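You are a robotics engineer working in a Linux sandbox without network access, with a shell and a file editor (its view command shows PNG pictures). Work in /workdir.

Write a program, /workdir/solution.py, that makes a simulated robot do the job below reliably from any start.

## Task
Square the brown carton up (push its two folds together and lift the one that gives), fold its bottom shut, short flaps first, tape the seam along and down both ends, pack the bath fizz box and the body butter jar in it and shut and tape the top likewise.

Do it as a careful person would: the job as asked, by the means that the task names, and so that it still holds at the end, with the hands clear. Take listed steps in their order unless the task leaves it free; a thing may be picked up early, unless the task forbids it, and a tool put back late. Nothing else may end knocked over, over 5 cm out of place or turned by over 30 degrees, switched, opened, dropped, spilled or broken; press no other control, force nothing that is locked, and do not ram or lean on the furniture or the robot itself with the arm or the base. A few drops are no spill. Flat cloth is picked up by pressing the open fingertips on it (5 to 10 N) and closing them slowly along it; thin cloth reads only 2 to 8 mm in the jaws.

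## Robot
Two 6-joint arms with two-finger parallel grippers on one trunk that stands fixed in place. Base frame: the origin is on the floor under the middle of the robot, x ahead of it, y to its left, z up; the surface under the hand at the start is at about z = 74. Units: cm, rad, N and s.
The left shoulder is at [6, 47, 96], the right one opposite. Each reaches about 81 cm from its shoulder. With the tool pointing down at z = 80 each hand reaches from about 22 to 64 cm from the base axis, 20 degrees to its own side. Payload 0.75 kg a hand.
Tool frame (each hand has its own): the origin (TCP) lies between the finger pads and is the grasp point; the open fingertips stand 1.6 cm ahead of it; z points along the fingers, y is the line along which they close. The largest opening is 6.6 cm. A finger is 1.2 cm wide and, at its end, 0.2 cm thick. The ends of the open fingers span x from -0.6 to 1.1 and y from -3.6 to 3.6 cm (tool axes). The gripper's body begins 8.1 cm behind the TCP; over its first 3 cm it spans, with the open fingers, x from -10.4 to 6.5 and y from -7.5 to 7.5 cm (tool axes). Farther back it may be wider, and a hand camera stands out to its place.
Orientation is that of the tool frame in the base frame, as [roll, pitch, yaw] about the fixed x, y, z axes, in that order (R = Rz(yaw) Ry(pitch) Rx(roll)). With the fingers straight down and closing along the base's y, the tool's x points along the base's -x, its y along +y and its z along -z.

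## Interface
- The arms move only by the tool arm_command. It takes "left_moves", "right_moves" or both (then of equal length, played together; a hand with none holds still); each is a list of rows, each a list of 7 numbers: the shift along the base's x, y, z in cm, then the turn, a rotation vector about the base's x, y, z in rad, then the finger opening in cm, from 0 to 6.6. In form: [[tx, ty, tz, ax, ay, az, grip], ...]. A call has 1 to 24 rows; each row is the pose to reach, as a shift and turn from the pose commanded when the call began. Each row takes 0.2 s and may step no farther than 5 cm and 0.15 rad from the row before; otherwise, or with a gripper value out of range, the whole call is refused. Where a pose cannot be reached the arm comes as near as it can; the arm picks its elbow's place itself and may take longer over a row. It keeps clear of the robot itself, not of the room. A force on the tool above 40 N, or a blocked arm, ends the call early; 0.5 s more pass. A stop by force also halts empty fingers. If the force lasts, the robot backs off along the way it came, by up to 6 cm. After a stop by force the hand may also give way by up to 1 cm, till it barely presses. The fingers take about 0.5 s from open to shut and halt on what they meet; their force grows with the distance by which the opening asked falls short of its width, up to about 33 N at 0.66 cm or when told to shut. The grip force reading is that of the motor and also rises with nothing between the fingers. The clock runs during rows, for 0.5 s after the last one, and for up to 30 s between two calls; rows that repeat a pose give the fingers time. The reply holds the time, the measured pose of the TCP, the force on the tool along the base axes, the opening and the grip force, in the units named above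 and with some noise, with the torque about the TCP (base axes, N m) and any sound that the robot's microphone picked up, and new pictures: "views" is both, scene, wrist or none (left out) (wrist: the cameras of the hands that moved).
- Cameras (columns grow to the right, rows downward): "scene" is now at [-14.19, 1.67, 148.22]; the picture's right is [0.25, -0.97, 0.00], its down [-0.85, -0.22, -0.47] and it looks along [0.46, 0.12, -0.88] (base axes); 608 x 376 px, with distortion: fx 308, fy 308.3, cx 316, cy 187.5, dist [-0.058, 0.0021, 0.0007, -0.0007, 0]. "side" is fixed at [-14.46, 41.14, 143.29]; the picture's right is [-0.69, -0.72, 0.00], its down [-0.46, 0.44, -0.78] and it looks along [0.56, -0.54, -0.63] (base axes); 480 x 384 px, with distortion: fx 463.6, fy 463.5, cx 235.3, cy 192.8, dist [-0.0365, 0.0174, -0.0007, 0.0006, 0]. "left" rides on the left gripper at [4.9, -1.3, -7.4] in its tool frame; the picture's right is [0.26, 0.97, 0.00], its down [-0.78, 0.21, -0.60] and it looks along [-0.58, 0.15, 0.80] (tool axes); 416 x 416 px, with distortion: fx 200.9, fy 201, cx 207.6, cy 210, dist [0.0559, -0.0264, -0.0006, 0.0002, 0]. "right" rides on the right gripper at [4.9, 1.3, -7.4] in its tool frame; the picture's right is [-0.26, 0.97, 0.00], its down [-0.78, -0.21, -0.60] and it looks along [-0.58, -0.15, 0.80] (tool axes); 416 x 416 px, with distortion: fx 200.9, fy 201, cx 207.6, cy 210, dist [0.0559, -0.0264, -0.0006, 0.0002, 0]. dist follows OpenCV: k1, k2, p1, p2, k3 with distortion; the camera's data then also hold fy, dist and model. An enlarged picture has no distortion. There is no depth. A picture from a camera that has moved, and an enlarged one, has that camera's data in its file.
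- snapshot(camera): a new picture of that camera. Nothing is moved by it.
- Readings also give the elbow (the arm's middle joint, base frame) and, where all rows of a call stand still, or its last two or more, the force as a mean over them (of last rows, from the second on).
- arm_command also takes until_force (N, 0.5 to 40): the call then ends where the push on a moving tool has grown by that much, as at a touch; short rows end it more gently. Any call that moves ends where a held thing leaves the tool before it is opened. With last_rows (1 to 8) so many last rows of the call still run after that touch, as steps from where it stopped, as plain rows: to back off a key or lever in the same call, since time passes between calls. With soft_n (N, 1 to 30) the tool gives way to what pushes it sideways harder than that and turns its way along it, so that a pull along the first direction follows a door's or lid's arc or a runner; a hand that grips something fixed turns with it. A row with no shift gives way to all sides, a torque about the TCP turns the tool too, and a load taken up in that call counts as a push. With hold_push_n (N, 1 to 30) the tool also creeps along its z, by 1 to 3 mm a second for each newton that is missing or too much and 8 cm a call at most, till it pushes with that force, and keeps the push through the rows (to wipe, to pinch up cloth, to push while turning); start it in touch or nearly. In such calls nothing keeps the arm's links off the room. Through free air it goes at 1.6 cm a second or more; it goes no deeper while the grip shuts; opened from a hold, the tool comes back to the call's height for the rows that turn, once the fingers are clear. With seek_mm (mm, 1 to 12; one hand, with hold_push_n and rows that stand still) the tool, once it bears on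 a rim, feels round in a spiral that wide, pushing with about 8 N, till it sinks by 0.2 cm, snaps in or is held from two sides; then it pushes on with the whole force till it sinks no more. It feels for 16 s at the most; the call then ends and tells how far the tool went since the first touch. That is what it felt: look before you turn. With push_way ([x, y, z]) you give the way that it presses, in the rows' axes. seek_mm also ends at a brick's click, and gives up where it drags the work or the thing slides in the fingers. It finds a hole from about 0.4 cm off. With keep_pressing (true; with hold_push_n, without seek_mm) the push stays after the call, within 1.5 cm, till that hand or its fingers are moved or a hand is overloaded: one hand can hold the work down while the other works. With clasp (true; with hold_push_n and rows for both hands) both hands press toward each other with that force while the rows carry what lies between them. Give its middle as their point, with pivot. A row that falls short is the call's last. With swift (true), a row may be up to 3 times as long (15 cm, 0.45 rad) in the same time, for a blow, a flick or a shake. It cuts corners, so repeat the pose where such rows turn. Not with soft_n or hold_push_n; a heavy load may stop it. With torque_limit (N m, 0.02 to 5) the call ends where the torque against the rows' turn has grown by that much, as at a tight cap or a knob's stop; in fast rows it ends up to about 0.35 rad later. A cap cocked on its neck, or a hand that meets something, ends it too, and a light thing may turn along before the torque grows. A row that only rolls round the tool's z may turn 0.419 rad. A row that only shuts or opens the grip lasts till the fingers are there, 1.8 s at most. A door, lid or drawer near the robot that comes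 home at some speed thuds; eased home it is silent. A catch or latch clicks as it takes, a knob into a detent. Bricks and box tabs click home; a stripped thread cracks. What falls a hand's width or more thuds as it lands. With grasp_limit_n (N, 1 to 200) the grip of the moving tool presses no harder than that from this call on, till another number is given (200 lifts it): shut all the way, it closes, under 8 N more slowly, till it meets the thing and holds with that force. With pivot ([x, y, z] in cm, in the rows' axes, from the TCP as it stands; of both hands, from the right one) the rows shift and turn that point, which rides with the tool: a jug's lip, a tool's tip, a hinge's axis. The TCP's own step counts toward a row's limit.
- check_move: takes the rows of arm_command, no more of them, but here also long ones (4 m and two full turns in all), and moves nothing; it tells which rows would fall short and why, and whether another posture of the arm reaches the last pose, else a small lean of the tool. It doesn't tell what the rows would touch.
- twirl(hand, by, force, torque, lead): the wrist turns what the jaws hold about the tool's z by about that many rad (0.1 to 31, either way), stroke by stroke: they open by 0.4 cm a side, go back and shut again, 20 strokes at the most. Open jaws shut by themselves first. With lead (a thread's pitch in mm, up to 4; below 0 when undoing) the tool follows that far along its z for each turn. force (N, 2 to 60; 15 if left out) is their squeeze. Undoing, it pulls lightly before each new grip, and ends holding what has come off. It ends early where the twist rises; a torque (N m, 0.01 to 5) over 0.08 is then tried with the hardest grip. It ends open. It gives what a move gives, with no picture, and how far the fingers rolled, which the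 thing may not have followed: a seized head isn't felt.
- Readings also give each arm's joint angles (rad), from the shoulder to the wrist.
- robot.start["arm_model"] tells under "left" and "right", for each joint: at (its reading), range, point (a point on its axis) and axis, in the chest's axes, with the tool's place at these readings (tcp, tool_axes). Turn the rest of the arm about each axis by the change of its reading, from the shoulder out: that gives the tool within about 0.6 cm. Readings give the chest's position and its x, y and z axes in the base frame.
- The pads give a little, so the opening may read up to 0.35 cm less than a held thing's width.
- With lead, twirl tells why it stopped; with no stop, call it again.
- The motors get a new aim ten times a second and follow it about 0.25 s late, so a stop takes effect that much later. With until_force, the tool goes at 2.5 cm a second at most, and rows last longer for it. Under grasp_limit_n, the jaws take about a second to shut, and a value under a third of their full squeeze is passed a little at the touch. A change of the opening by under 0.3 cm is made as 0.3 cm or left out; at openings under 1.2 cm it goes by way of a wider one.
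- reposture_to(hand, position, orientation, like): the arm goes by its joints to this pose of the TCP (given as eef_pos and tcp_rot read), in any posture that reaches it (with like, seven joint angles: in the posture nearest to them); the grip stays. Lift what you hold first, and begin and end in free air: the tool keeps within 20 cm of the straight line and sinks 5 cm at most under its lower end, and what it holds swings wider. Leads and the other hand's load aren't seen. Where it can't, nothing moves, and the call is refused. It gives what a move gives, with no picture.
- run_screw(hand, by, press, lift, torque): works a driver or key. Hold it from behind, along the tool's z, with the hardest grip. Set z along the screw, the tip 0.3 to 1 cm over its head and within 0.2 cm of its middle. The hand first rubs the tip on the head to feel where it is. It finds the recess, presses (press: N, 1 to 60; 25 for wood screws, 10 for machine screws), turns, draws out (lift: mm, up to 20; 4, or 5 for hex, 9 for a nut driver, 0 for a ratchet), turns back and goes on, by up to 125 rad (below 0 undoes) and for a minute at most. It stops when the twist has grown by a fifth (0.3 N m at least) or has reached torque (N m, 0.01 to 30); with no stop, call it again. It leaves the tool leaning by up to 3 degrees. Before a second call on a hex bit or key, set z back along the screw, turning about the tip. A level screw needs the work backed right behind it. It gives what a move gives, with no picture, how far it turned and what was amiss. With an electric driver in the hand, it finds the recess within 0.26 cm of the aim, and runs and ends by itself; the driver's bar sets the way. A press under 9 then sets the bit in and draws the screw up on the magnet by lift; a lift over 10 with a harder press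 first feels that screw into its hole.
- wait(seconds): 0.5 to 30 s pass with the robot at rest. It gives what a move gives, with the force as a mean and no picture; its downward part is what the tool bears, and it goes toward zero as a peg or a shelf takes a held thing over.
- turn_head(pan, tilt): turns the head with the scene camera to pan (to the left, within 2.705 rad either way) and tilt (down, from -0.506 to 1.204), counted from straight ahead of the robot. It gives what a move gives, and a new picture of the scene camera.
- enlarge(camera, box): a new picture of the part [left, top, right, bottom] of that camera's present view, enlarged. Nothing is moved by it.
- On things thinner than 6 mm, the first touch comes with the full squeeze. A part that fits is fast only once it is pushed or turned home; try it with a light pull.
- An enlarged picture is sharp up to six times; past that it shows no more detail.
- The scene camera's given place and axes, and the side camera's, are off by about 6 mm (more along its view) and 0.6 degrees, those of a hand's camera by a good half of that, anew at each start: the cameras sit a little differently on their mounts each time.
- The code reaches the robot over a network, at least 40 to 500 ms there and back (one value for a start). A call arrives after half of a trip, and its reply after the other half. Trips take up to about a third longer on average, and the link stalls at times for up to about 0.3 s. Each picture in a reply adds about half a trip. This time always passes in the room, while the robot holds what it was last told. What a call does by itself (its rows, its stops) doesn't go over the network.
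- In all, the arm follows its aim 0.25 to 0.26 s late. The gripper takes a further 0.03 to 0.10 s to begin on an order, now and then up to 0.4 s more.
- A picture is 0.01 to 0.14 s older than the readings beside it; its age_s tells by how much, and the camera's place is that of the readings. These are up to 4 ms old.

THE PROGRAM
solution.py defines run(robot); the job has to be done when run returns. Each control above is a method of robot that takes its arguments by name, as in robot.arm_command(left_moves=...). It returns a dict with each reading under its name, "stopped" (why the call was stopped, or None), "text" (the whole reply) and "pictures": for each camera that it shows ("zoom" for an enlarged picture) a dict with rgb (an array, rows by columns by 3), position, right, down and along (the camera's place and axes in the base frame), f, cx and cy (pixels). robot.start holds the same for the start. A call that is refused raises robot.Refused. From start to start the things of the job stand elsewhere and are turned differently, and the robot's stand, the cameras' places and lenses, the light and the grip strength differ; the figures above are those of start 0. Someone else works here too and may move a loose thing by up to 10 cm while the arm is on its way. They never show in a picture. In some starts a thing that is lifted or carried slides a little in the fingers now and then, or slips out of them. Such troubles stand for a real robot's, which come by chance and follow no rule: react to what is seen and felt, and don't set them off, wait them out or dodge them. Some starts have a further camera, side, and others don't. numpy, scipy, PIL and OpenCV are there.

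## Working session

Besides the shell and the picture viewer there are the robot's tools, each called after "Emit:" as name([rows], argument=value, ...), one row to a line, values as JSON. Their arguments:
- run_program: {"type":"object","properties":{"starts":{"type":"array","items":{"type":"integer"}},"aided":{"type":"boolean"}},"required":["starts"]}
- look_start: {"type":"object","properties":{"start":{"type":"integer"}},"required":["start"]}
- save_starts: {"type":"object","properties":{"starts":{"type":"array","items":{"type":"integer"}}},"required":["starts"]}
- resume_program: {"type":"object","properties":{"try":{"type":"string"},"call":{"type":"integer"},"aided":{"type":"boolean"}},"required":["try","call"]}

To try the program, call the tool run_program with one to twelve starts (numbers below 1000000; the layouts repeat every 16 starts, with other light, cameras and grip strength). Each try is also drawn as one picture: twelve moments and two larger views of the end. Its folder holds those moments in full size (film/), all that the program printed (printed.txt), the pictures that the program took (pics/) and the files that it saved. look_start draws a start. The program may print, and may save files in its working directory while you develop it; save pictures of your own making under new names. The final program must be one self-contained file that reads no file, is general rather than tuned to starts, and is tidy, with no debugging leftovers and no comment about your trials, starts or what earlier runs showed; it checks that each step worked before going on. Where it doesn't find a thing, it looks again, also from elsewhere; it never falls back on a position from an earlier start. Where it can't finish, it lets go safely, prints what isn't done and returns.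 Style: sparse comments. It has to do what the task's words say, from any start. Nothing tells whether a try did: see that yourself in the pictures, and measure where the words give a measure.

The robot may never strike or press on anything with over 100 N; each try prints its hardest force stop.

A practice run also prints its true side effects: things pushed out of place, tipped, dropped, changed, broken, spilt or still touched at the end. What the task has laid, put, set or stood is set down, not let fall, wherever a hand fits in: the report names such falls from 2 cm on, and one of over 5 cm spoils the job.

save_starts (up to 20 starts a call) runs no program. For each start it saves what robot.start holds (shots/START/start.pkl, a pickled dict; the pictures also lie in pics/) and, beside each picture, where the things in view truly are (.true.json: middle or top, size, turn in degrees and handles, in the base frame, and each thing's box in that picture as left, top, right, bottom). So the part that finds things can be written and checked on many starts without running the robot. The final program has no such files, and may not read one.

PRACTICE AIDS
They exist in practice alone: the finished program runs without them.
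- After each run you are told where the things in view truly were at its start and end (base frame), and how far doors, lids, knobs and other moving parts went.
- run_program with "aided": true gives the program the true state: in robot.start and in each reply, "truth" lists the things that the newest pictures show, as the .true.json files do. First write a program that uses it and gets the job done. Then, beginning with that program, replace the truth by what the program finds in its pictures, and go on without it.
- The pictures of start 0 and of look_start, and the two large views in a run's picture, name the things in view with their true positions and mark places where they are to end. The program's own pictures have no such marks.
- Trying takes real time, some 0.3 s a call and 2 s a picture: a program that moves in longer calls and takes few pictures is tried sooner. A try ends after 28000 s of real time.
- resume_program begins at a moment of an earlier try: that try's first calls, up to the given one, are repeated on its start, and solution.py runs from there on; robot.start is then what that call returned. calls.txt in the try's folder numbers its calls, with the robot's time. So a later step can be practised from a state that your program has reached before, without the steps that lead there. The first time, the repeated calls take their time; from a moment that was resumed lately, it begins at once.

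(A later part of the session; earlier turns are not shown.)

```bash
cd /workdir && ls && wc -l dev/*.py && cat dev/core.py
```

```text
dev
last.sh
lg.sh
mont.py
pics
res.py
runs
shots
solution.py
start0
tl.sh
    25 dev/an.py
   335 dev/core.py
   236 dev/core_old.py
   115 dev/dbg.py
    21 dev/e1.py
    88 dev/e10.py
    87 dev/e11.py
    42 dev/e12.py
    45 dev/e13.py
    64 dev/e14.py
    60 dev/e15.py
    61 dev/e16.py
    62 dev/e17.py
    83 dev/e18.py
    26 dev/e19.py
    31 dev/e2.py
    35 dev/e20.py
    17 dev/e3.py
    32 dev/e4.py
    53 dev/e5.py
    23 dev/e6.py
    19 dev/e7.py
    48 dev/e8.py
    85 dev/e9.py
    25 dev/fric.py
   126 dev/hooks.py
   538 dev/job.py
    24 dev/kin.py
    26 dev/lay.py
    99 dev/lib0.py
    45 dev/mock.py
    13 dev/qmap.py
    18 dev/reach.py
    26 dev/reach2.py
    21 dev/stiff.py
    44 dev/stub.py
    51 dev/things.py
    19 dev/x.py
    30 dev/x1.py
  2798 total
from dataclasses import dataclass, replace

import cv2
import numpy as np
from scipy.spatial.transform import Rotation as Rot

HANDS = ('left', 'right')
X, Y, Z = np.eye(3)
TIP = 1.6
STIFFNESS = np.array([130, 300, 400, 45, 80, 30]) * 100


class Trouble(Exception):
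    """A step that cannot be carried out."""


class Stopped(Trouble):
    """A move that ended on force."""


class Dropped(Trouble):
    """A held thing has left the fingers."""


def vec(*v):
    return np.array(v, float)


def unit(v):
    v = np.asarray(v, float)
    return v / np.linalg.norm(v)


def expm(w):
    return cv2.Rodrigues(np.asarray(w, float))[0]


def logm(R):
    return Rot.from_matrix(R).as_rotvec()


def turn(axis, deg):
    return expm(unit(axis) * np.radians(deg))


def heading(deg):
    return turn(Z, deg) @ X


def frame(z, x=None, y=None):
    z = unit(z)
    if x is None:
        x = np.cross(y, z)
    x = unit(x - z * (x @ z))
    return np.column_stack([x, np.cross(z, x), z])


DOWN = frame(-Z, y=Y)


def about_y(a):
    return expm(Y * a)


def about_z(a):
    return expm(Z * a)


class Arm:
    """Kinematics of one arm, and the lag that friction gives its joints."""

    def __init__(self, start, side):
        model = start['arm_model'][side]
        self.used = [i for i, a in enumerate(model['axis']) if np.any(a)]
        points = np.array(model['point'])[self.used] + start['chest position']
        self.limits = np.array(model['range'])[self.used]
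        self.shoulder = points[1]
        self.upper = np.linalg.norm(points[2] - points[1])
        self.fore = np.linalg.norm(points[4] - points[2])
        self.hand = np.linalg.norm(vec(*model['tcp']) + start['chest position'] - points[4])
        rise = (points[2] - points[1])[2] / self.upper
        self.crook = np.arccos(rise) - model['at'][self.used[1]]
        self.sense = np.sign(model['axis'][0][2])
        self.grip = start[side + '_opening']
        self.trim = np.zeros((2, 6))
        self.load = None

    def links(self, q):
        """Elbow, wrist, and the tool's position and orientation."""
        s = self.sense
        base = about_z(s * q[0])
        fore = base @ about_y(q[1] + q[2])
        R = fore @ about_z(s * q[3]) @ about_y(q[4]) @ about_z(s * q[5])
        elbow = self.shoulder + self.upper * (base @ about_y(q[1] + self.crook))[:, 2]
        wrist = elbow + self.fore * fore[:, 2]
        return elbow, wrist, wrist + self.hand * R[:, 2], R

    def fk(self, q):
        return self.links(q)[2:]

    def ik(self, p, R, bend=1, roll=0.0):
        """Joints with the wrist bent the given way, or None. The last one may stop a little short."""
        w = p - self.hand * R[:, 2] - self.shoulder
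        d, a, b = np.linalg.norm(w), self.upper, self.fore
        if not 10 < d < a + b - 0.5:
            return None
        aim, drop = np.arctan2(w[1], w[0]), np.arccos(w[2] / d)
        q2 = drop - np.arccos((a * a + d * d - b * b) / (2 * a * d)) - self.crook
        pitch = drop + np.arccos((b * b + d * d - a * a) / (2 * b * d))
        M = (about_z(aim) @ about_y(pitch)).T @ R
        s = self.sense
        q = vec(s * aim, q2, pitch - q2, s * np.arctan2(bend * M[1, 2], bend * M[0, 2]),
                bend * np.arccos(np.clip(M[2, 2], -1, 1)), s * np.arctan2(bend * M[2, 1], -bend * M[2, 0]))
        limit = self.limits[5, 1] - 0.05
        q[5] = np.clip(min((k for k in q[5] + 2 * np.pi * np.arange(-1, 2) if abs(k) < limit + 0.35),
                           key=lambda k: abs(k - roll)), -limit, limit)
        return q if self.slack(q) > 0.04 else None

    def within(self, p, R, grip):
        """Draws a pose that is a little too far away back toward the shoulder."""
        back = unit(self.shoulder + self.hand * R[:, 2] - p)
        for d in np.arange(0, 4, 0.25):
            if self.nearest(p + (d - 0.25) * back, R, self.q) is not None:
                return p + d * back, R, grip
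        return p, R, grip

    def slack(self, q):
        return min((q - self.limits[:, 0]).min(), (self.limits[:, 1] - q).min())

    def nearest(self, p, R, q):
        found = [s for s in (self.ik(p, R, 1, q[5]), self.ik(p, R, -1, q[5])) if s is not None]
        return min(found, key=lambda s: np.abs(s - q).max(), default=None)

    def sag(self, q):
        """How far the joints give under what the hand carries."""
        if not self.load:
            return 0
        weight, point = self.load
        heights = np.array([p[2] + R[2] @ point for p, R in map(self.fk, q + np.eye(7, 6) / 1e4)])
        return 1e4 * (heights[:6] - heights[6]) * weight / STIFFNESS

    def lag_band(self, q):
        reach = np.hypot(*(self.links(q)[1] - self.shoulder)[:2])
        return vec((-4, 1, -3, -6, -5, -6), (3, 8 + 0.8 * reach, 17, 3, 6, 4)) / 1e3 + self.trim


class Rig:
    """Cartesian moves of both arms, with their friction made up for."""

    def __init__(self, robot):
        self.robot = robot
        self.read = robot.start
        self.heard = ''
        self.cams = dict(robot.start.get('pictures') or {})
        self.arm = {h: Arm(robot.start, h) for h in HANDS}
        for h in HANDS:
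            self.sync(h)

    def pos(self, h):
        return vec(*self.read[h + '_eef_pos'])

    def rot(self, h):
        return Rot.from_euler('xyz', self.read[h + '_tcp_rot']).as_matrix()

    def tip(self, h):
        return self.pos(h) + TIP * self.rot(h)[:, 2]

    def joints(self, h):
        return np.array(self.read[h + '_joint angles'])[self.arm[h].used]

    def force(self, h):
        return vec(*self.read[h + '_force'])

    def opening(self, h):
        return self.read[h + '_opening']

    def lag(self, h):
        return self.pos(h) - self.arm[h].p

    def take(self, reply):
        if 'left_eef_pos' in reply:
            self.read = reply
        self.cams.update(reply.get('pictures') or {})
        self.heard += str(reply.get('heard') or '')
        return reply

    def sync(self, h):
        """After a stop the arm holds where it is."""
        a = self.arm[h]
        a.q = self.joints(h)
        a.off = np.mean(a.lag_band(a.q), axis=0)
        a.p, a.R = a.fk(a.q)
        a.sent = a.fk(a.q - a.off + a.sag(a.q))

    def repose(self, h, q=None):
        """Goes to these joints by the robot's own means; the commanded pose is then known."""
        a = self.arm[h]
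        q = self.joints(h) if q is None else q
        p, R = a.fk(q)
        like = np.zeros(7)
        like[a.used] = q
        self.take(self.robot.reposture_to(hand=h, position=p.tolist(), like=like.tolist(),
                                          orientation=Rot.from_matrix(R).as_euler('xyz').tolist()))
        self.sync(h)
        a.sent, a.off = (p, R), a.q - q

    def stretch(self, start, aim, speed, spin, free):
        """Joints, row by row: along a straight line, or (`free`) by the joints."""
        ends = {h: self.arm[h].fk(q) for h, q in start.items()}
        swing = {h: logm(aim[h][1] @ ends[h][1].T) for h in start}

        def joints(h, k, near):
            a, (p, R) = self.arm[h], ends[h]
            if free:
                q = a.ik(*aim[h][:2], np.sign(start[h][4]), start[h][5])
                q = None if q is None else start[h] + (q - start[h]) * k
            else:
                q = a.nearest(p + (aim[h][0] - p) * k, expm(swing[h] * k) @ R, near)
            if q is None:
                raise Trouble(f'the {h} hand cannot reach {np.round(aim[h][0])}')
            return q

        n = max(max(np.linalg.norm(aim[h][0] - ends[h][0]) / speed,
                    np.linalg.norm(swing[h]) / spin) for h in start)
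        n = max(1, int(np.ceil(n / 0.2 - 1e-3)))
        rows, done, todo = [start], 0.0, [k / n for k in range(n, 0, -1)]
        while todo:
            row = {h: joints(h, todo[-1], rows[-1][h]) for h in start}
            if max(np.abs(row[h] - rows[-1][h]).max() for h in start) < 0.22:
                rows.append(row)
                done = todo.pop()
            elif todo[-1] - done > 0.002:
                todo.append((done + todo[-1]) / 2)
            else:
                raise Trouble('a wrist would have to flip over')
        return rows[1:]

    def plan(self, paths, speed, spin, free):
        """Rows of (aim, joints, lag, pose to send, grip) for each hand."""
        rows = {h: [] for h in paths}
        last = {h: (self.arm[h].p, self.arm[h].R, self.arm[h].grip) for h in paths}
        q, off = ({h: getattr(self.arm[h], key) for h in paths} for key in ('q', 'off'))
        for step in zip(*paths.values()):
            last = {h: self.arm[h].within(*(old if new is None else new for new, old in zip(s, last[h])))
                    for h, s in zip(paths, step)}
            for row in self.stretch(dict(q), last, speed, spin, free):
                for h, new in row.items():
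                    a = self.arm[h]
                    low, high = a.lag_band(new)
                    off[h] = np.clip(off[h] - 6 * (new - q[h]), np.minimum(low, off[h]), np.maximum(high, off[h]))
                    q[h] = new
                    rows[h].append((a.fk(new), new, off[h], a.fk(new - off[h] + a.sag(new)), last[h][2]))
        return rows

    def move(self, paths, speed=14.0, spin=0.55, free=False, **options):
        """Follows lists of (position, orientation, grip), None for 'as it is'. False if stopped."""
        for h in paths if free else ():
            self.arm[h].trim[:] = 0
        rows = self.plan(paths, min(speed, 20), min(spin, 0.65), free)
        sent = {h: self.arm[h].sent for h in rows}
        ready = []
        for step in zip(*rows.values()):
            step = dict(zip(rows, step))
            swing = {h: logm(r[3][1] @ sent[h][1].T) for h, r in step.items()}
            n = int(max(max(np.linalg.norm(r[3][0] - sent[h][0]) / 4.9, np.linalg.norm(swing[h]) / 0.148)
                        for h, r in step.items())) + 1
            for k in range(1, n + 1):
                ready.append({h: (*r[:3], (sent[h][0] + (r[3][0] - sent[h][0]) * k / n,
                                           expm(swing[h] * k / n) @ sent[h][1]), *r[4:])
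                              for h, r in step.items()})
            sent = {h: r[3] for h, r in step.items()}
        for i in range(0, len(ready), 24):
            part = ready[i:i + 24]
            moves = {h + '_moves': [[*(r[h][3][0] - self.arm[h].sent[0]).tolist(),
                                     *logm(r[h][3][1] @ self.arm[h].sent[1].T).tolist(),
                                     float(np.clip(r[h][4], 0, 6.6))] for r in part] for h in rows}
            reply = self.take(self.robot.arm_command(**moves, **options))
            for h, r in part[-1].items():
                a = self.arm[h]
                (a.p, a.R), a.q, a.off, a.sent, a.grip = r
            short = [h for h in rows if any(k.startswith(h + ' hand out of reach') for k in reply)]
            if reply['stopped'] or short:
                for h in rows if reply['stopped'] else short:
                    self.sync(h)
                return False
        return True

    def swing(self, poses, bend, **options):
        """Goes by the joints to poses with the wrists bent the given way."""
        before, after = {}, {}
        for h, (p, R, grip) in poses.items():
            a = self.arm[h]
            q = a.ik(p, R, bend)
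            if q is None:
                raise Trouble(f'the {h} hand cannot reach {np.round(p)}')
            if a.q[4] * bend < 0:
                ways = np.clip((bend * vec(-0.3, 0.3) - a.q[4]) / (q[4] - a.q[4]), 0, 1)
                near, after[h] = (a.q + (q - a.q) * k for k in ways)
                before[h] = [(*a.fk(near), grip)]
        if before:
            self.move(before, free=True, **options)
        for h, q in after.items():
            self.repose(h, q)
        return self.move({h: [pose] for h, pose in poses.items()}, free=True, **options)

    def go(self, h, p=None, R=None, grip=None, **options):
        return self.move({h: [(p, R, grip)]}, **options)

    def shift(self, h, d, **options):
        return self.go(h, self.arm[h].p + d, **options)

    def settle(self, *hands):
        """In free air: takes up what the hands are still off their aims."""
        for h in hands:
            a = self.arm[h]
            now = self.joints(h)
            band, lag = a.lag_band(now), a.off + now - a.q
            for edge, out in enumerate((-1, 1)):
                beyond = out * (lag - band[edge])
                a.trim[edge] += out * np.where(beyond > 0, beyond, beyond / 2 * (out * (a.off - band[edge]) > -1e-4))
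            a.q, a.off = now, lag
        self.move({h: [(None, None, None)] for h in hands})


def project(cam, points):
    d = np.asarray(points, float) - cam['position']
    depth = d @ cam['along']
    x, y = d @ cam['right'] / depth, d @ cam['down'] / depth
    if 'dist' in cam:
        k1, k2, p1, p2, k3 = cam['dist']
        r2 = x * x + y * y
        s = 1 + k1 * r2 + k2 * r2 ** 2 + k3 * r2 ** 3
        x, y = (x * s + 2 * p1 * x * y + p2 * (r2 + 2 * x * x),
                y * s + p1 * (r2 + 2 * y * y) + 2 * p2 * x * y)
    return np.stack([cam['cx'] + cam['f'] * x, cam['cy'] + cam.get('fy', cam['f']) * y], -1)
```

```bash
cd /workdir && cat dev/things.py && cat dev/job.py
```

```text
TABLE = 74.0
SIDE = {'left': 1, 'right': -1}
LYING, BOTTOM_UP, TOP_UP = 0, 90, 270
ROLLER, GRIP = vec(23.5, -3.4, 0), vec(5, 0, 0.2)


def wrap(deg, period=360):
    return (deg + period / 2) % period - period / 2


def bearing(v):
    return np.degrees(np.arctan2(v[1], v[0]))


@dataclass
class Flat:
    """The flat carton; yaw points from the short panel on top to the long one."""
    mid: np.ndarray
    yaw: float


@dataclass
class Carton:
    """The opened carton. Flaps are the upper left, right, far and near one; 90 is shut."""
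    mid: np.ndarray
    yaw: float
    roll: float
    skew: float = 0.0
    flaps: tuple = (0, 0, 0, 0)

    @property
    def U(self):
        return heading(self.yaw)

    @property
    def V(self):
        return heading(self.yaw + 90)

    def at(self, u, v, h):
        """A point along, across and above the middle of the rim."""
        return self.mid + u * self.U + v * self.V + (h + (15.8 if self.roll == BOTTOM_UP else 8.4)) * Z


@dataclass
class Good:
    """A thing to pack: the middle of its top, the heading of its length, and its height."""
    top: np.ndarray
    yaw: float
    height: float


PARK = {('left', 1): (vec(28, 20, 107), DOWN, 6.6),
        ('right', 1): (vec(28, -29, 107), turn(X, 15) @ DOWN, 6.6),
        ('right', -1): (vec(28, -29, 107), frame(turn(X, 20) @ -Z, x=X), 6.6)}
ASIDE = (vec(30, -50, 106), *PARK['right', -1][1:])
SWING = vec(39, -44, 109)
FAST = dict(speed=20, spin=0.65)


def tip_at(p, R, grip=None):
    return p - TIP * R[:, 2], R, grip


def raised(pose, by):
    return pose[0] + by * Z, *pose[1:]


def inward(h, yaw, tilt):
    """A hand that leans away from the middle, with its small camera outside."""
    return turn(Z, yaw) @ frame(turn(X, -SIDE[h] * tilt) @ -Z, x=SIDE[h] * Y)


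def swept(angle, r, off):
    """Inward and upward place of a point r along a flap and `off` outside it."""
    a = np.radians(angle)
    return r * np.sin(a) - off * np.cos(a), r * np.cos(a) + off * np.sin(a)


def on_long_flap(c, h, angle, tilt, r=5.6, off=0.4, u=0.0):
    side = SIDE[h]
    inside, up = swept(angle, r, off)
    return tip_at(c.at(u, side * (7.7 - inside), 0.4 + up), frame(turn(c.U, -side * tilt) @ -Z, x=-side * c.V), 0)


def astride(c, angle, tilt, opening, r=5.7, ahead=0.0):
    """The right fingers about the right flap; the outer one is `ahead` of its face."""
    inside, up = swept(angle, r, 0.18 - ahead)
    R = frame(turn(c.U, tilt) @ -Z, x=-c.U)
    return tip_at(c.at(7.3, inside - 7.7, 0.4 + up) + R[:, 1] * opening / 2, R, opening)


def on_end(c, h, u, v, up, opening=6.6, lean=26):
    """Fingers spread along the carton, with the one nearer to the robot at u, v, up."""
    side = SIDE[h]
    M = turn(c.U, -13 if h == 'left' else 24) @ turn(c.V, -side * lean)
    return tip_at(c.at(u, v, up) + M @ c.U * opening / 2, frame(M @ -Z, x=M @ c.V * -side), opening)


def on_far_flap(c, angle):
    """In the end the second finger stands behind the far wall, where it keeps the carton from sliding."""
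    inside, up = swept(angle, np.interp(angle, (30, 100), (5.9, 4.6)), 0.3)
    inside += np.interp(angle, (0, 15, 45, 75), (0, 0.8, 0.8, 0))
    return on_end(c, 'right', 10.68 - inside, -0.5, up, np.interp(angle, (15, 60), (1, 5.6)),
                  np.interp(angle, (0, 60), (12, 25)))


def on_near_flap(c, angle):
    inside, up = swept(angle, 5.9, 0.3)
    return on_end(c, 'left', inside - 10.68, np.interp(angle, (40, 90), (-0.3, 2.3)), up)


def on_last_flap(c, angle, r=None):
    """The open left hand ends with a fingertip on each long flap."""
    inside, up = swept(angle, r or np.interp(angle, (-50, 30, 90), (6.2, 5.6, 4.3)), 0.3)
    M = turn(c.U, -np.interp(angle, (-60, 0, 75), (32, 20, 0))) @ turn(c.V, -np.interp(angle, (0, 80), (0, 30)))
    return tip_at(c.at(-6.5, 7.7 - inside, 0.4 + up) - 3.3 * M @ c.V, frame(M @ -Z, x=M @ -c.U), 6.6)


class Job:
    def __init__(self, robot):
        self.rig = Rig(robot)
        self.eyes = Eyes(self.rig)
        self.carton = None
        self.span = None
        self.held = None

    def both(self, *steps, **options):
        rig = self.rig
        rig.move({h: [step[h] for step in steps] for h in steps[0]}, **options)
        stopped = rig.read['stopped']
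        for h in HANDS:
            if rig.arm[h].load and rig.read[h + '_gripper_force'] < 4:
                self.pause(1.5)
            if rig.arm[h].load and rig.opening(h) < 1:
                rig.arm[h].load = None
                raise Dropped(f'the {h} hand has lost what it held')
        if stopped:
            raise Stopped(stopped)

    def path(self, h, *poses, **options):
        self.both(*[{h: pose} for pose in poses], **options)

    def fly(self, poses):
        """Through free air; an arm that ends far off has lost its commanded pose."""
        for _ in range(2):
            self.both(poses, free=True, **FAST)
            lost = [h for h in poses if np.linalg.norm(self.rig.lag(h)) > 1.2]
            if not lost:
                return
            for h in lost:
                self.rig.repose(h)

    def pause(self, seconds):
        self.rig.take(self.rig.robot.wait(seconds=seconds))

    def park(self, *hands):
        self.fly({h: PARK[h, np.sign(self.rig.arm[h].q[4])] for h in hands or HANDS})

    def pinch(self, across):
        """How far the two hands are held apart against their aims."""
        return (self.rig.lag('left') - self.rig.lag('right')) @ across

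    def squeeze(self, hands, across, first, last, force):
        """Brings the hands together step by step; the gap at which they press, or None."""
        for gap in np.arange(first, last, -0.2):
            self.both(hands(gap), speed=2)
            pinch = self.pinch(across)
            if pinch > force / 10 or pinch > 0.3 and (self.rig.force('left') - self.rig.force('right')) @ across > 2 * force:
                return gap

    def touch_down(self, hands):
        """The heights, as they are read, at which the fingertips meet the table."""
        rig, height, floor = self.rig, dict.fromkeys(HANDS, 1.5), {}
        while len(floor) < 2:
            before = {h: rig.tip(h)[2] for h in HANDS if h not in floor}
            for h in before:
                height[h] -= 0.2
            self.both(hands(height), speed=2)
            for h, z in before.items():
                pressing = rig.lag(h)[2] > 0.2 or rig.force(h)[2] > 12
                if pressing and z - rig.tip(h)[2] < 0.07 or rig.force(h)[2] > 18 or height[h] < -1.5:
                    floor[h] = rig.tip(h)[2] - TABLE
        return floor

    def look(self, flaps=None):
        guess = replace(self.carton, flaps=flaps) if flaps else self.carton
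        self.carton = self.eyes.carton(guess)
        return self.carton

    def survey(self):
        for h in HANDS:
            self.rig.repose(h)
        self.rig.swing({'right': ASIDE}, -1, **FAST)
        self.park('left')
        self.eyes.calibrate()
        box, jar = self.eyes.good('box'), self.eyes.good('jar')
        p, R = self.gun_place = self.eyes.gun()
        goods = min(jar.top[1] - 2.9, box.top[1] - np.abs(heading(box.yaw))[:2] @ (2.4, 6.3))
        self.span = (p + R @ vec(12.9, 2.6, 0))[1] + 5.4, goods

    def drag(self, flat, goal, angle):
        """Slides and turns the flat carton under two fingertips."""
        across = heading(90 - angle / 2)
        reach = 1 / np.max(np.abs(turn(Z, -flat.yaw) @ across)[:2] / (13, 8.5))

        def hands(k, z):
            mid, arm = flat.mid + (goal - flat.mid) * k, turn(Z, angle * k) @ across * reach
            return {h: tip_at(mid + s * arm + z * Z, inward(h, 0, 22), 0) for h, s in SIDE.items()}

        self.fly(hands(0, 12))
        self.both(hands(0, 2.5))
        press = dict(hold_push_n=4, push_way=[0, 0, -1])
        self.both(*[hands(0, 2.5)] * 10, **press)
        self.both(*[hands(k, 2.5) for k in np.linspace(0, 1, 7)[1:]], speed=7, **press)
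        self.both(hands(1, 6), speed=6)
        for h in HANDS:
            self.rig.repose(h)
        self.both(hands(1, 14), speed=20)
        self.park()

    def arrange(self):
        """Brings the flat carton between the hands, with a fold toward each."""
        right, left = self.span
        low, high = right + 22.5, left - 30
        goal = vec(34, min(max(low, -10), high) if low < high else (low + high) / 2, TABLE)
        middle = vec(38.5, (left + right) / 2, TABLE)
        for _ in range(6):
            flat = self.eyes.flat()
            angle = wrap(-90 - flat.yaw)
            if abs(angle) < 7 and np.all(np.abs(flat.mid - goal)[:2] < (3, 1.5)):
                return flat
            if abs(angle) > 35 and np.linalg.norm(flat.mid - middle) > 3:
                self.drag(flat, middle, 0)
            else:
                self.drag(flat, goal if abs(angle) < 110 else middle, np.clip(angle, -100, 100))
        raise Trouble('the flat carton does not slide into place')

    def lift_fold(self, flat, rise):
        """Pushes the folds together, level with their creases, and lifts the right one. True if it gave."""
        rig, yaw = self.rig, flat.yaw + 90
        V = heading(yaw + 90)

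        def folds(y, height, up=0.0):
            return {h: tip_at(flat.mid + SIDE[h] * y * V + (height[h] + up * (h == 'right')) * Z, inward(h, yaw, 22), 0)
                    for h in HANDS}

        def apart():
            return np.linalg.norm(rig.tip('left') - rig.tip('right'))

        high, low = dict.fromkeys(HANDS, 12), dict.fromkeys(HANDS, 1.75)
        self.fly(folds(20.2, high))
        self.both(folds(20.2, low))
        rig.settle(*HANDS)
        floor = self.touch_down(lambda height: folds(20.2, height))
        self.both(folds(19.9, {h: z + 0.4 for h, z in floor.items()}, 0.3), folds(19.2, floor, rise), speed=2)
        pushed = y = self.squeeze(lambda y: folds(y, floor, rise), V, 18.6, 16.3, 20)
        if pushed:
            flat_span, pinch = apart(), self.pinch(V)
            for up, share in ((1.5, 1), (3, 1), (4.3, 0.9), (5.4, 0.8), (6.4, 0.7), (7.2, 0.6)):
                y -= np.clip((pinch * share - self.pinch(V)) / 2, 0, 0.5) + up / 50
                self.both(folds(y, floor, rise + up), speed=2.5)
            if 0.55 < flat_span - apart() < 2.8:
                return True
            self.both(folds(pushed + 0.4, floor, rise + 0.5), speed=3)
        self.both(folds(20, low), folds(20, high), speed=8)
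        self.park()
        return False

    def bend_square(self, flat):
        """Carries the two folds on till the carton is past square, and lays it on a short wall."""
        rig, yaw = self.rig, flat.yaw + 90
        U, V, goal = heading(yaw), heading(yaw + 90), vec(34.5, -7, TABLE)

        def folds(corner, rise, k=1.0, under=1.0, inside=0.1):
            slopes = rise, corner - rise
            tilts = np.interp(rise, (10, 65), (22, 40)), np.interp(rise, (25, 65, 76), (22, 38, 50))
            foot = (flat.mid - 3 * V) * (1 - k) + (goal + 7.5 * V) * k
            poses = {}
            for (h, side), wall, slope, tilt in zip(SIDE.items(), (21, 15), slopes, tilts):
                fold = foot + turn(U, side * slope) @ V * side * wall + side * V * (corner / 400 - inside)
                R = inward(h, yaw, tilt)
                below = turn(U, -side * min(tilt, 90 - slope)) @ -Z * under
                poses[h] = tip_at(fold + below + 0.6 * R[:, 0], R, 0)
            return poses

        off = {h: rig.pos(h) - pose[0] for h, pose in folds(29, 0, 0, 0, 0).items()}

        def carry(*state):
            self.both({h: (p + off[h], R, 0) for h, (p, R, _) in folds(*state).items()}, speed=5)
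            for h in HANDS:
                if rig.force(h)[2] > 15:
                    off[h] += 0.7 * rig.lag(h)[2] * Z

        for corner in (37, 46, 56, 68, 80, 92, 104, 114, 122, 127, 130, 133, 136, 139, 142):
            carry(corner, np.interp(corner, (29, 60, 135), (0, 20, 67)), np.interp(corner, (45, 114), (0, 1)),
                  np.interp(corner, (29, 56, 92, 122), (0, 0.5, 0.8, 1.6)), np.interp(corner, (35, 60), (0.4, 0.1)))
            if corner > 120 and self.pinch(V) > 0.6:
                break
        self.pause(20)
        for corner, rise in ((124, 69), (114, 72), (106, 76), (100, 80), (95, 84)):
            carry(corner, rise, 1, np.interp(corner, (95, 114), (0.8, 1.6)))
        left, right = (rig.arm[h].p for h in HANDS)
        self.both({'left': (left + V, None, None), 'right': (right - 4 * V, None, None)}, speed=3)
        self.both({'left': (left + 9 * V + 8 * Z, None, None), 'right': (right - 9 * V + 22 * Z, None, None)}, speed=20)
        self.park()
        return Carton(goal, yaw, LYING, 5)

    def square_up(self):
        for rise in (0.4, 0.25, 0.55, 0.4, 0.1, 0.3):
            flat = self.arrange()
            if self.lift_fold(flat, rise):
                self.carton = self.eyes.carton(self.bend_square(flat))
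                if self.carton:
                    return
        raise Trouble('the carton does not open')

    def roll_over(self, goal, grasp, thumb, lean, force):
        """Clasps the long walls and turns the carton to the goal; a shut hand serves as a pivot."""
        self.park()
        rig, start = self.rig, self.look()
        angle = goal.roll - start.roll
        outline = np.array([(u, 0, z) for u in (-11.9 if start.roll == LYING else -4.5, 11.9) for z in (-10.85, 10.85)])

        def hands(k, lift, gap, skew=0.0):
            A = turn(Z, start.yaw + (goal.yaw - start.yaw) * k)
            Q = A @ turn(Y, start.roll + angle * k)
            mid = start.mid + (goal.mid - start.mid) * k + (lift - (outline @ Q[2]).min()) * Z + Q @ grasp
            poses = {}
            for h in HANDS:
                pivot = h == 'left' and angle > 90
                x = -Z if pivot else A @ turn(Y, thumb + angle * k) @ Z
                out, t = SIDE[h] * A @ Y, np.radians(np.interp(k, (0, 0.1, 0.85, 1), lean[h]))
                poses[h] = tip_at(mid + out * (7.87 + gap + 0.6 * abs(np.sin(t))) + SIDE[h] * skew / 2 * A @ X,
                                  frame(x * np.sin(t) - out * np.cos(t), x=x), 0 if pivot else 6.6)
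            return poses

        rig.swing(hands(0, 14, 7), -1, **FAST)
        self.both(hands(0, 0, 3.5))
        rig.settle(*HANDS)
        self.both(hands(0, 0, 1.2), speed=4)
        gap = self.squeeze(lambda gap: hands(0, 0, gap), start.V, 0.4, -3, force)
        if gap is None:
            raise Trouble('the carton is not between the hands')
        self.both(hands(0, 3, gap), speed=4)
        for ks in np.linspace(0, 1, angle // 10 + 1)[1:].reshape(-1, 3):
            self.both(*[hands(k, 3, gap) for k in ks], speed=8)
        self.both(hands(1, 0.3, gap), speed=3)
        self.carton, skew = goal, 0.0
        for _ in range(4 if start.roll == LYING else 0):
            if abs(self.look().skew) < 1.2:
                break
            skew += np.radians(self.carton.skew) * 15
            self.both(hands(1, 0.3, gap, skew), speed=2)
        self.both(hands(1, -0.1, gap, skew), hands(1, -0.1, 3, skew), speed=3)
        self.both(hands(1, 16, 7), speed=20)
        rig.swing({h: PARK[h, 1] for h in HANDS}, 1, **FAST)
        self.look()

    def stand_up(self):
        self.roll_over(Carton(vec(32.5, -6, TABLE), -14, BOTTOM_UP), vec(-2, 0, 3.5), 90,
                       {'left': (0, 0, 0, 0), 'right': (0, 0, 0, 0)}, 14)

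    def turn_over(self):
        goal = Carton(vec(38, np.clip(self.span[1] - 14, -6, -3), TABLE), -15, TOP_UP)
        self.roll_over(goal, vec(1, 0, 0), 17, {'left': (30, 25, 25, 48), 'right': (-12, -9, 15, 20)}, 19)

    def splay(self):
        """Bends the long flaps outward, so that they stay out of the way."""
        c = self.look()

        def hands(angle, up=0.0):
            return {h: raised(on_long_flap(c, h, angle, 22, off=-0.6), up) for h in HANDS}

        self.fly(hands(20, 7))
        self.both(hands(20))
        self.rig.settle(*HANDS)
        self.both(*map(hands, range(0, -106, -15)), speed=7)
        self.both(hands(-80), hands(-50, 1), hands(-50, 9), speed=12)
        self.park()
        self.look((-50, -50, 0, 0))

    def fold(self):
        """Shuts the short flaps, then the long ones, and keeps them down with the left hand."""
        rig, c = self.rig, self.look()
        self.fly({'left': on_end(c, 'left', -13, 3, 13), 'right': on_end(c, 'right', 12.7, -4, 11, 1, 12)})
        self.both({'left': on_end(c, 'left', -13, -0.5, 0.3), 'right': on_end(c, 'right', 12.7, -0.5, 5.9, 1, 12)})
        rig.settle(*HANDS)
        self.path('left', on_end(c, 'left', -11, -0.5, 0), speed=4)
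        self.path('right', *[on_far_flap(c, a) for a in (0, 15, 30, 45, 60, 75, 90, 100)], speed=5)
        self.path('left', on_end(c, 'left', -11.8, -0.5, 1), on_end(c, 'left', -11.8, -0.3, 5.9), speed=8)
        self.path('left', *[on_near_flap(c, a) for a in range(0, 91, 15)], speed=5)
        self.path('left', *[on_end(c, 'left', u, 2.3, up) for u, up in ((-3.6, -0.9), (-2.4, -2), (-1.3, -3.1))], speed=4)
        self.path('right', on_end(c, 'right', 7, -1, 3, 5.6), on_end(c, 'right', 9, -8, 10, 5.6), speed=8)
        self.fly({'right': raised(astride(c, -50, 40, 4.5, 12, -2), 3)})
        c = self.look((-50, -50, 95, 103))
        start = c.flaps[1]
        self.path('right', astride(c, start, -start, 4.5, 10, -2))
        rig.settle('right')
        self.path('right', astride(c, start, -start, 4.5, ahead=-2), speed=6)
        self.path('right', astride(c, start, -start, 0, ahead=0.18), grasp_limit_n=4)
        self.pause(1)
        self.path('right', *[astride(c, a, np.interp(a, (-90, -10, 42), (90, 10, -8)), 0, ahead=0.18)
                             for a in np.linspace(start, 42, 9)], speed=6)
        self.path('right', astride(c, 45, 0, 3.5, 5.5), grasp_limit_n=200, speed=3)
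        self.path('right', *[astride(c, a, tilt, 3.5, r) for a, tilt, r in
                             ((55, 12, 5.4), (65, 24, 5.3), (78, 35, 5.2), (90, 35, 5))], speed=5)
        self.path('right', astride(c, 90, 35, 3.5, 5, 0.8), speed=3)
        self.path('left', on_end(c, 'left', -2, 2.5, 0), on_end(c, 'left', -3, 4, 9), speed=8)
        self.fly({'left': raised(on_last_flap(c, -62, r=10), 6)})
        c = self.look((-50, 88, 90, 90))
        self.path('left', on_last_flap(c, -75, r=9.5))
        self.path('left', *[on_last_flap(c, a) for a in range(-75, 91, 15)], speed=6)
        self.path('left', raised(on_last_flap(c, 90), -1), speed=3)
        self.path('right', astride(c, 90, 35, 3.5, 5, -3), astride(c, 90, 35, 3.5, 0, -12), speed=10)
        self.park('right')
        self.fly({'right': ASIDE})
        self.look((90, 90, 90, 90))

    def gauge(self):
        """Measures how the gun sits in the right hand."""
        p, R = self.rig.pos('right'), self.rig.rot('right')
        seen = self.eyes.gun((p + R @ self.held[0], R @ self.held[1]))
        self.held = R.T @ (seen[0] - p), R.T @ seen[1]

    def on_handle(self, gun, pitch, up=0.0, grip=0.0):
        """The right hand on the gun's handle, which is raised while the head rests on the table."""
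        origin, G = gun
        head, q = vec(24, 0, -2.9), self.rig.arm['right'].ik(origin + G @ GRIP, G @ frame(-Z, x=X), 1, 0.3)
        roll = 0 if q is None else np.sign(q[5]) * np.interp(abs(q[5]), (2.6, 3), (0, 10))
        p = origin + G @ (head + turn(Y, pitch) @ (GRIP - head))
        return p + up * Z, G @ frame(turn(X, roll * np.interp(pitch, (0, 15), (1, 0.4))) @ -Z, x=X), grip

    def swing_gun(self, roll):
        """Turns the hanging gun round, clear of everything, till the last joint is near this angle."""
        arm = self.rig.arm['right']
        q = arm.ik(SWING, DOWN)
        self.path('right', *[(*arm.fk(np.r_[q[:5], k]), 0) for k in np.linspace(arm.q[5], roll, 4)[1:]],
                  free=True, **FAST)

    def take_gun(self):
        """A light grip lets the gun tip till its handle bears on the hand; then it sits firmly."""
        rig, arm = self.rig, self.rig.arm['right']
        self.fly({'right': ASIDE})
        gun = self.eyes.gun()
        p, R, _ = above = self.on_handle(gun, 0, 16, 5.5)
        q = arm.ik(p, R, 1, 0.3)
        if q is None:
            raise Trouble('the tape gun is out of reach')
        self.fly({'right': (*arm.fk((arm.q + q) / 2), 5.5)})
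        self.fly({'right': above})
        self.path('right', self.on_handle(gun, 0, 6, 5.5))
        rig.settle('right')
        self.path('right', self.on_handle(gun, 0, 0, 5.5), speed=6)
        self.path('right', self.on_handle(gun, 0), grasp_limit_n=14)
        self.pause(1)
        tipped = turn(X, 180) @ turn(Y, 50)
        self.held = -tipped @ (GRIP - (0.6, 0, 0.6)), tipped
        self.path('right', *[self.on_handle(gun, pitch) for pitch in range(10, 51, 10)], speed=6)
        arm.load = 3.5, self.held[0] + tipped @ vec(10, 1.5, 0)
        self.path('right', self.on_handle(gun, 50, 3), speed=4)
        self.path('right', self.on_handle(gun, 50, 4), grasp_limit_n=200, speed=2)
        p, R, _ = self.on_handle(gun, 50, 10)
        self.path('right', (p, R, 0), (SWING, R, 0))
        self.gauge()

    def with_gun(self, step):
        for _ in range(4):
            try:
                if not self.rig.arm['right'].load:
                    self.take_gun()
                return step()
            except Dropped:
                self.rig.shift('right', 6 * Z)
        raise Trouble('the tape gun keeps slipping out')

    def return_gun(self):
        rig, gun = self.rig, self.gun_place
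        above = self.on_handle(gun, 50, 12)
        self.swing_gun(rig.arm['right'].ik(*above[:2], 1, 0.3)[5])
        self.gauge()
        self.fly({'right': above})
        self.path('right', self.on_handle(gun, 50, 3))
        rig.settle('right')
        self.path('right', self.on_handle(gun, 50), speed=4)
        rig.arm['right'].load = None
        self.path('right', *[self.on_handle(gun, pitch) for pitch in range(40, -1, -10)], speed=6)
        self.path('right', self.on_handle(gun, 0, -0.5), *[self.on_handle(gun, 0, -0.5, 5.5)] * 2)
        self.path('right', self.on_handle(gun, 0, 16, 5.5))
        self.fly({'right': ASIDE})

    def tape(self):
        """Runs the gun up the far end, along the seam and down the near end, and cuts the tape."""
        rig, c = self.rig, self.look()

        def roller(u, up, lean, v=0.0):
            R = turn(Z, c.yaw) @ turn(Y, 90 - lean) @ turn(X, 90) @ self.held[1].T
            return c.at(u, v, up) - R @ (self.held[0] + self.held[1] @ ROLLER), R, 0

        def run(*points, speed=3):
            rig.heard = ''
            self.path('right', *[roller(*point) for point in points], speed=speed)
            return rig.heard

        def place(*point):
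            rig.settle('right')
            self.gauge()
            run(point)
            rig.settle('right')

        def steady(u, up):
            return tip_at(c.at(u, 5.3, up), turn(c.U, -40) @ frame(turn(c.V, 5) @ -Z, x=-c.U), 0)

        clear = 95 - c.at(0, 0, 0)[2]
        self.swing_gun(-1.5)
        self.fly({'right': roller(12, clear, 3, -24)})
        self.gauge()
        run((14.5, 3, 3, -12), (14.5, -4.8, 3), speed=10)
        place(14, -4.8, 3)
        run((10.2, -4.8, 3))
        run((10.2, -1, 3), (11, 1, 3))
        run((11, 2.4, 3), (10.3, 2.2, 3), (10, 0.8, 3), speed=2)
        run((2, 0.8, 0), speed=4)
        rig.shift('left', 3 * Z, speed=6)
        self.path('left', tip_at(c.at(-6, 3, 4), frame(turn(c.V, -10) @ -Z, x=-c.U), 0), steady(-5, 4), steady(1, 3))
        self.path('left', steady(1, -0.8), speed=4)
        run((-9, 0.8, 5), (-11, 0.9, 5), (-13, 1.2, 5), speed=4)
        run((-14, 1.6, 30), (-15, 2, 62), speed=5)
        place(-13.5, 0.3, 62)
        place(-13.2, 0, 62)
        run((-10.8, 0, 62), speed=2)
        run((-10.8, -2, 62))
        run((-10.8, -5, 62))
        run((-11.2, -5.5, 50), (-11.7, -5.5, 38))
        run((-15, -4.5, 38))
        run((-16, 4, 35), speed=6)
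        self.path('left', steady(1, 3), raised(steady(1, 3), 6))
        self.park('left')
        run((-10, max(4, clear - 5), 25, -4), (4, clear, 0, -20), speed=14)
        self.gauge()

    def seal(self):
        self.with_gun(self.tape)

    def put_gun_back(self):
        self.with_gun(self.return_gun)

    def pack(self, name, tilt, off, u, v, slide):
        """Sets a thing down in the carton with the left hand, which leans back by `tilt`."""
        rig = self.rig
        c, good = self.look(), self.eyes.good(name)
        away = unit((good.top - rig.arm['left'].shoulder) * (1, 1, 0))
        d = turn(Z, 60) @ away if name == 'jar' else heading(good.yaw) * np.sign(heading(good.yaw) @ away)

        def leaning(way):
            return frame(way * np.sin(np.radians(tilt)) - Z * np.cos(np.radians(tilt)), x=-way)

        p = good.top - 0.6 * Z + off * d
        self.fly({'left': (p + 16 * Z, leaning(d), 6.6)})
        rig.go('left', p + 5 * Z)
        rig.settle('left')
        self.eyes.wrist(name)
        rig.go('left', p, speed=5)
        rig.go('left', grip=0, grasp_limit_n=12)
        self.pause(0.5)
        rig.go('left', vec(p[0], p[1], 95), speed=10)

        def inside(du, dv, up):
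            return c.at(u + off + du, v + dv, up - 8.3 + good.height), leaning(c.U), None

        self.path('left', inside(0, 4 - v, 16))
        rig.settle('left')
        self.path('left', inside(0, 0, 6), speed=8)
        self.path('left', inside(0, 0, 0.3), inside(slide, 0, 0), speed=4)
        rig.go('left', grip=min(6.6, rig.opening('left') + 1.2), grasp_limit_n=200)
        self.path('left', inside(0, 0, 6), speed=6)
        self.path('left', inside(-1, 4 - v, 16))
        self.park('left')

    def pack_box(self):
        self.pack('box', 18, 1.8, -2.4, -2.3, -0.8)

    def pack_jar(self):
        self.pack('jar', 30, 0, 6.3, 2, 0.3)


STEPS = ['survey', 'square_up', 'stand_up', 'splay', 'fold', 'take_gun', 'seal', 'put_gun_back', 'turn_over',
         'splay', 'pack_box', 'pack_jar', 'fold', 'take_gun', 'seal', 'put_gun_back']
```

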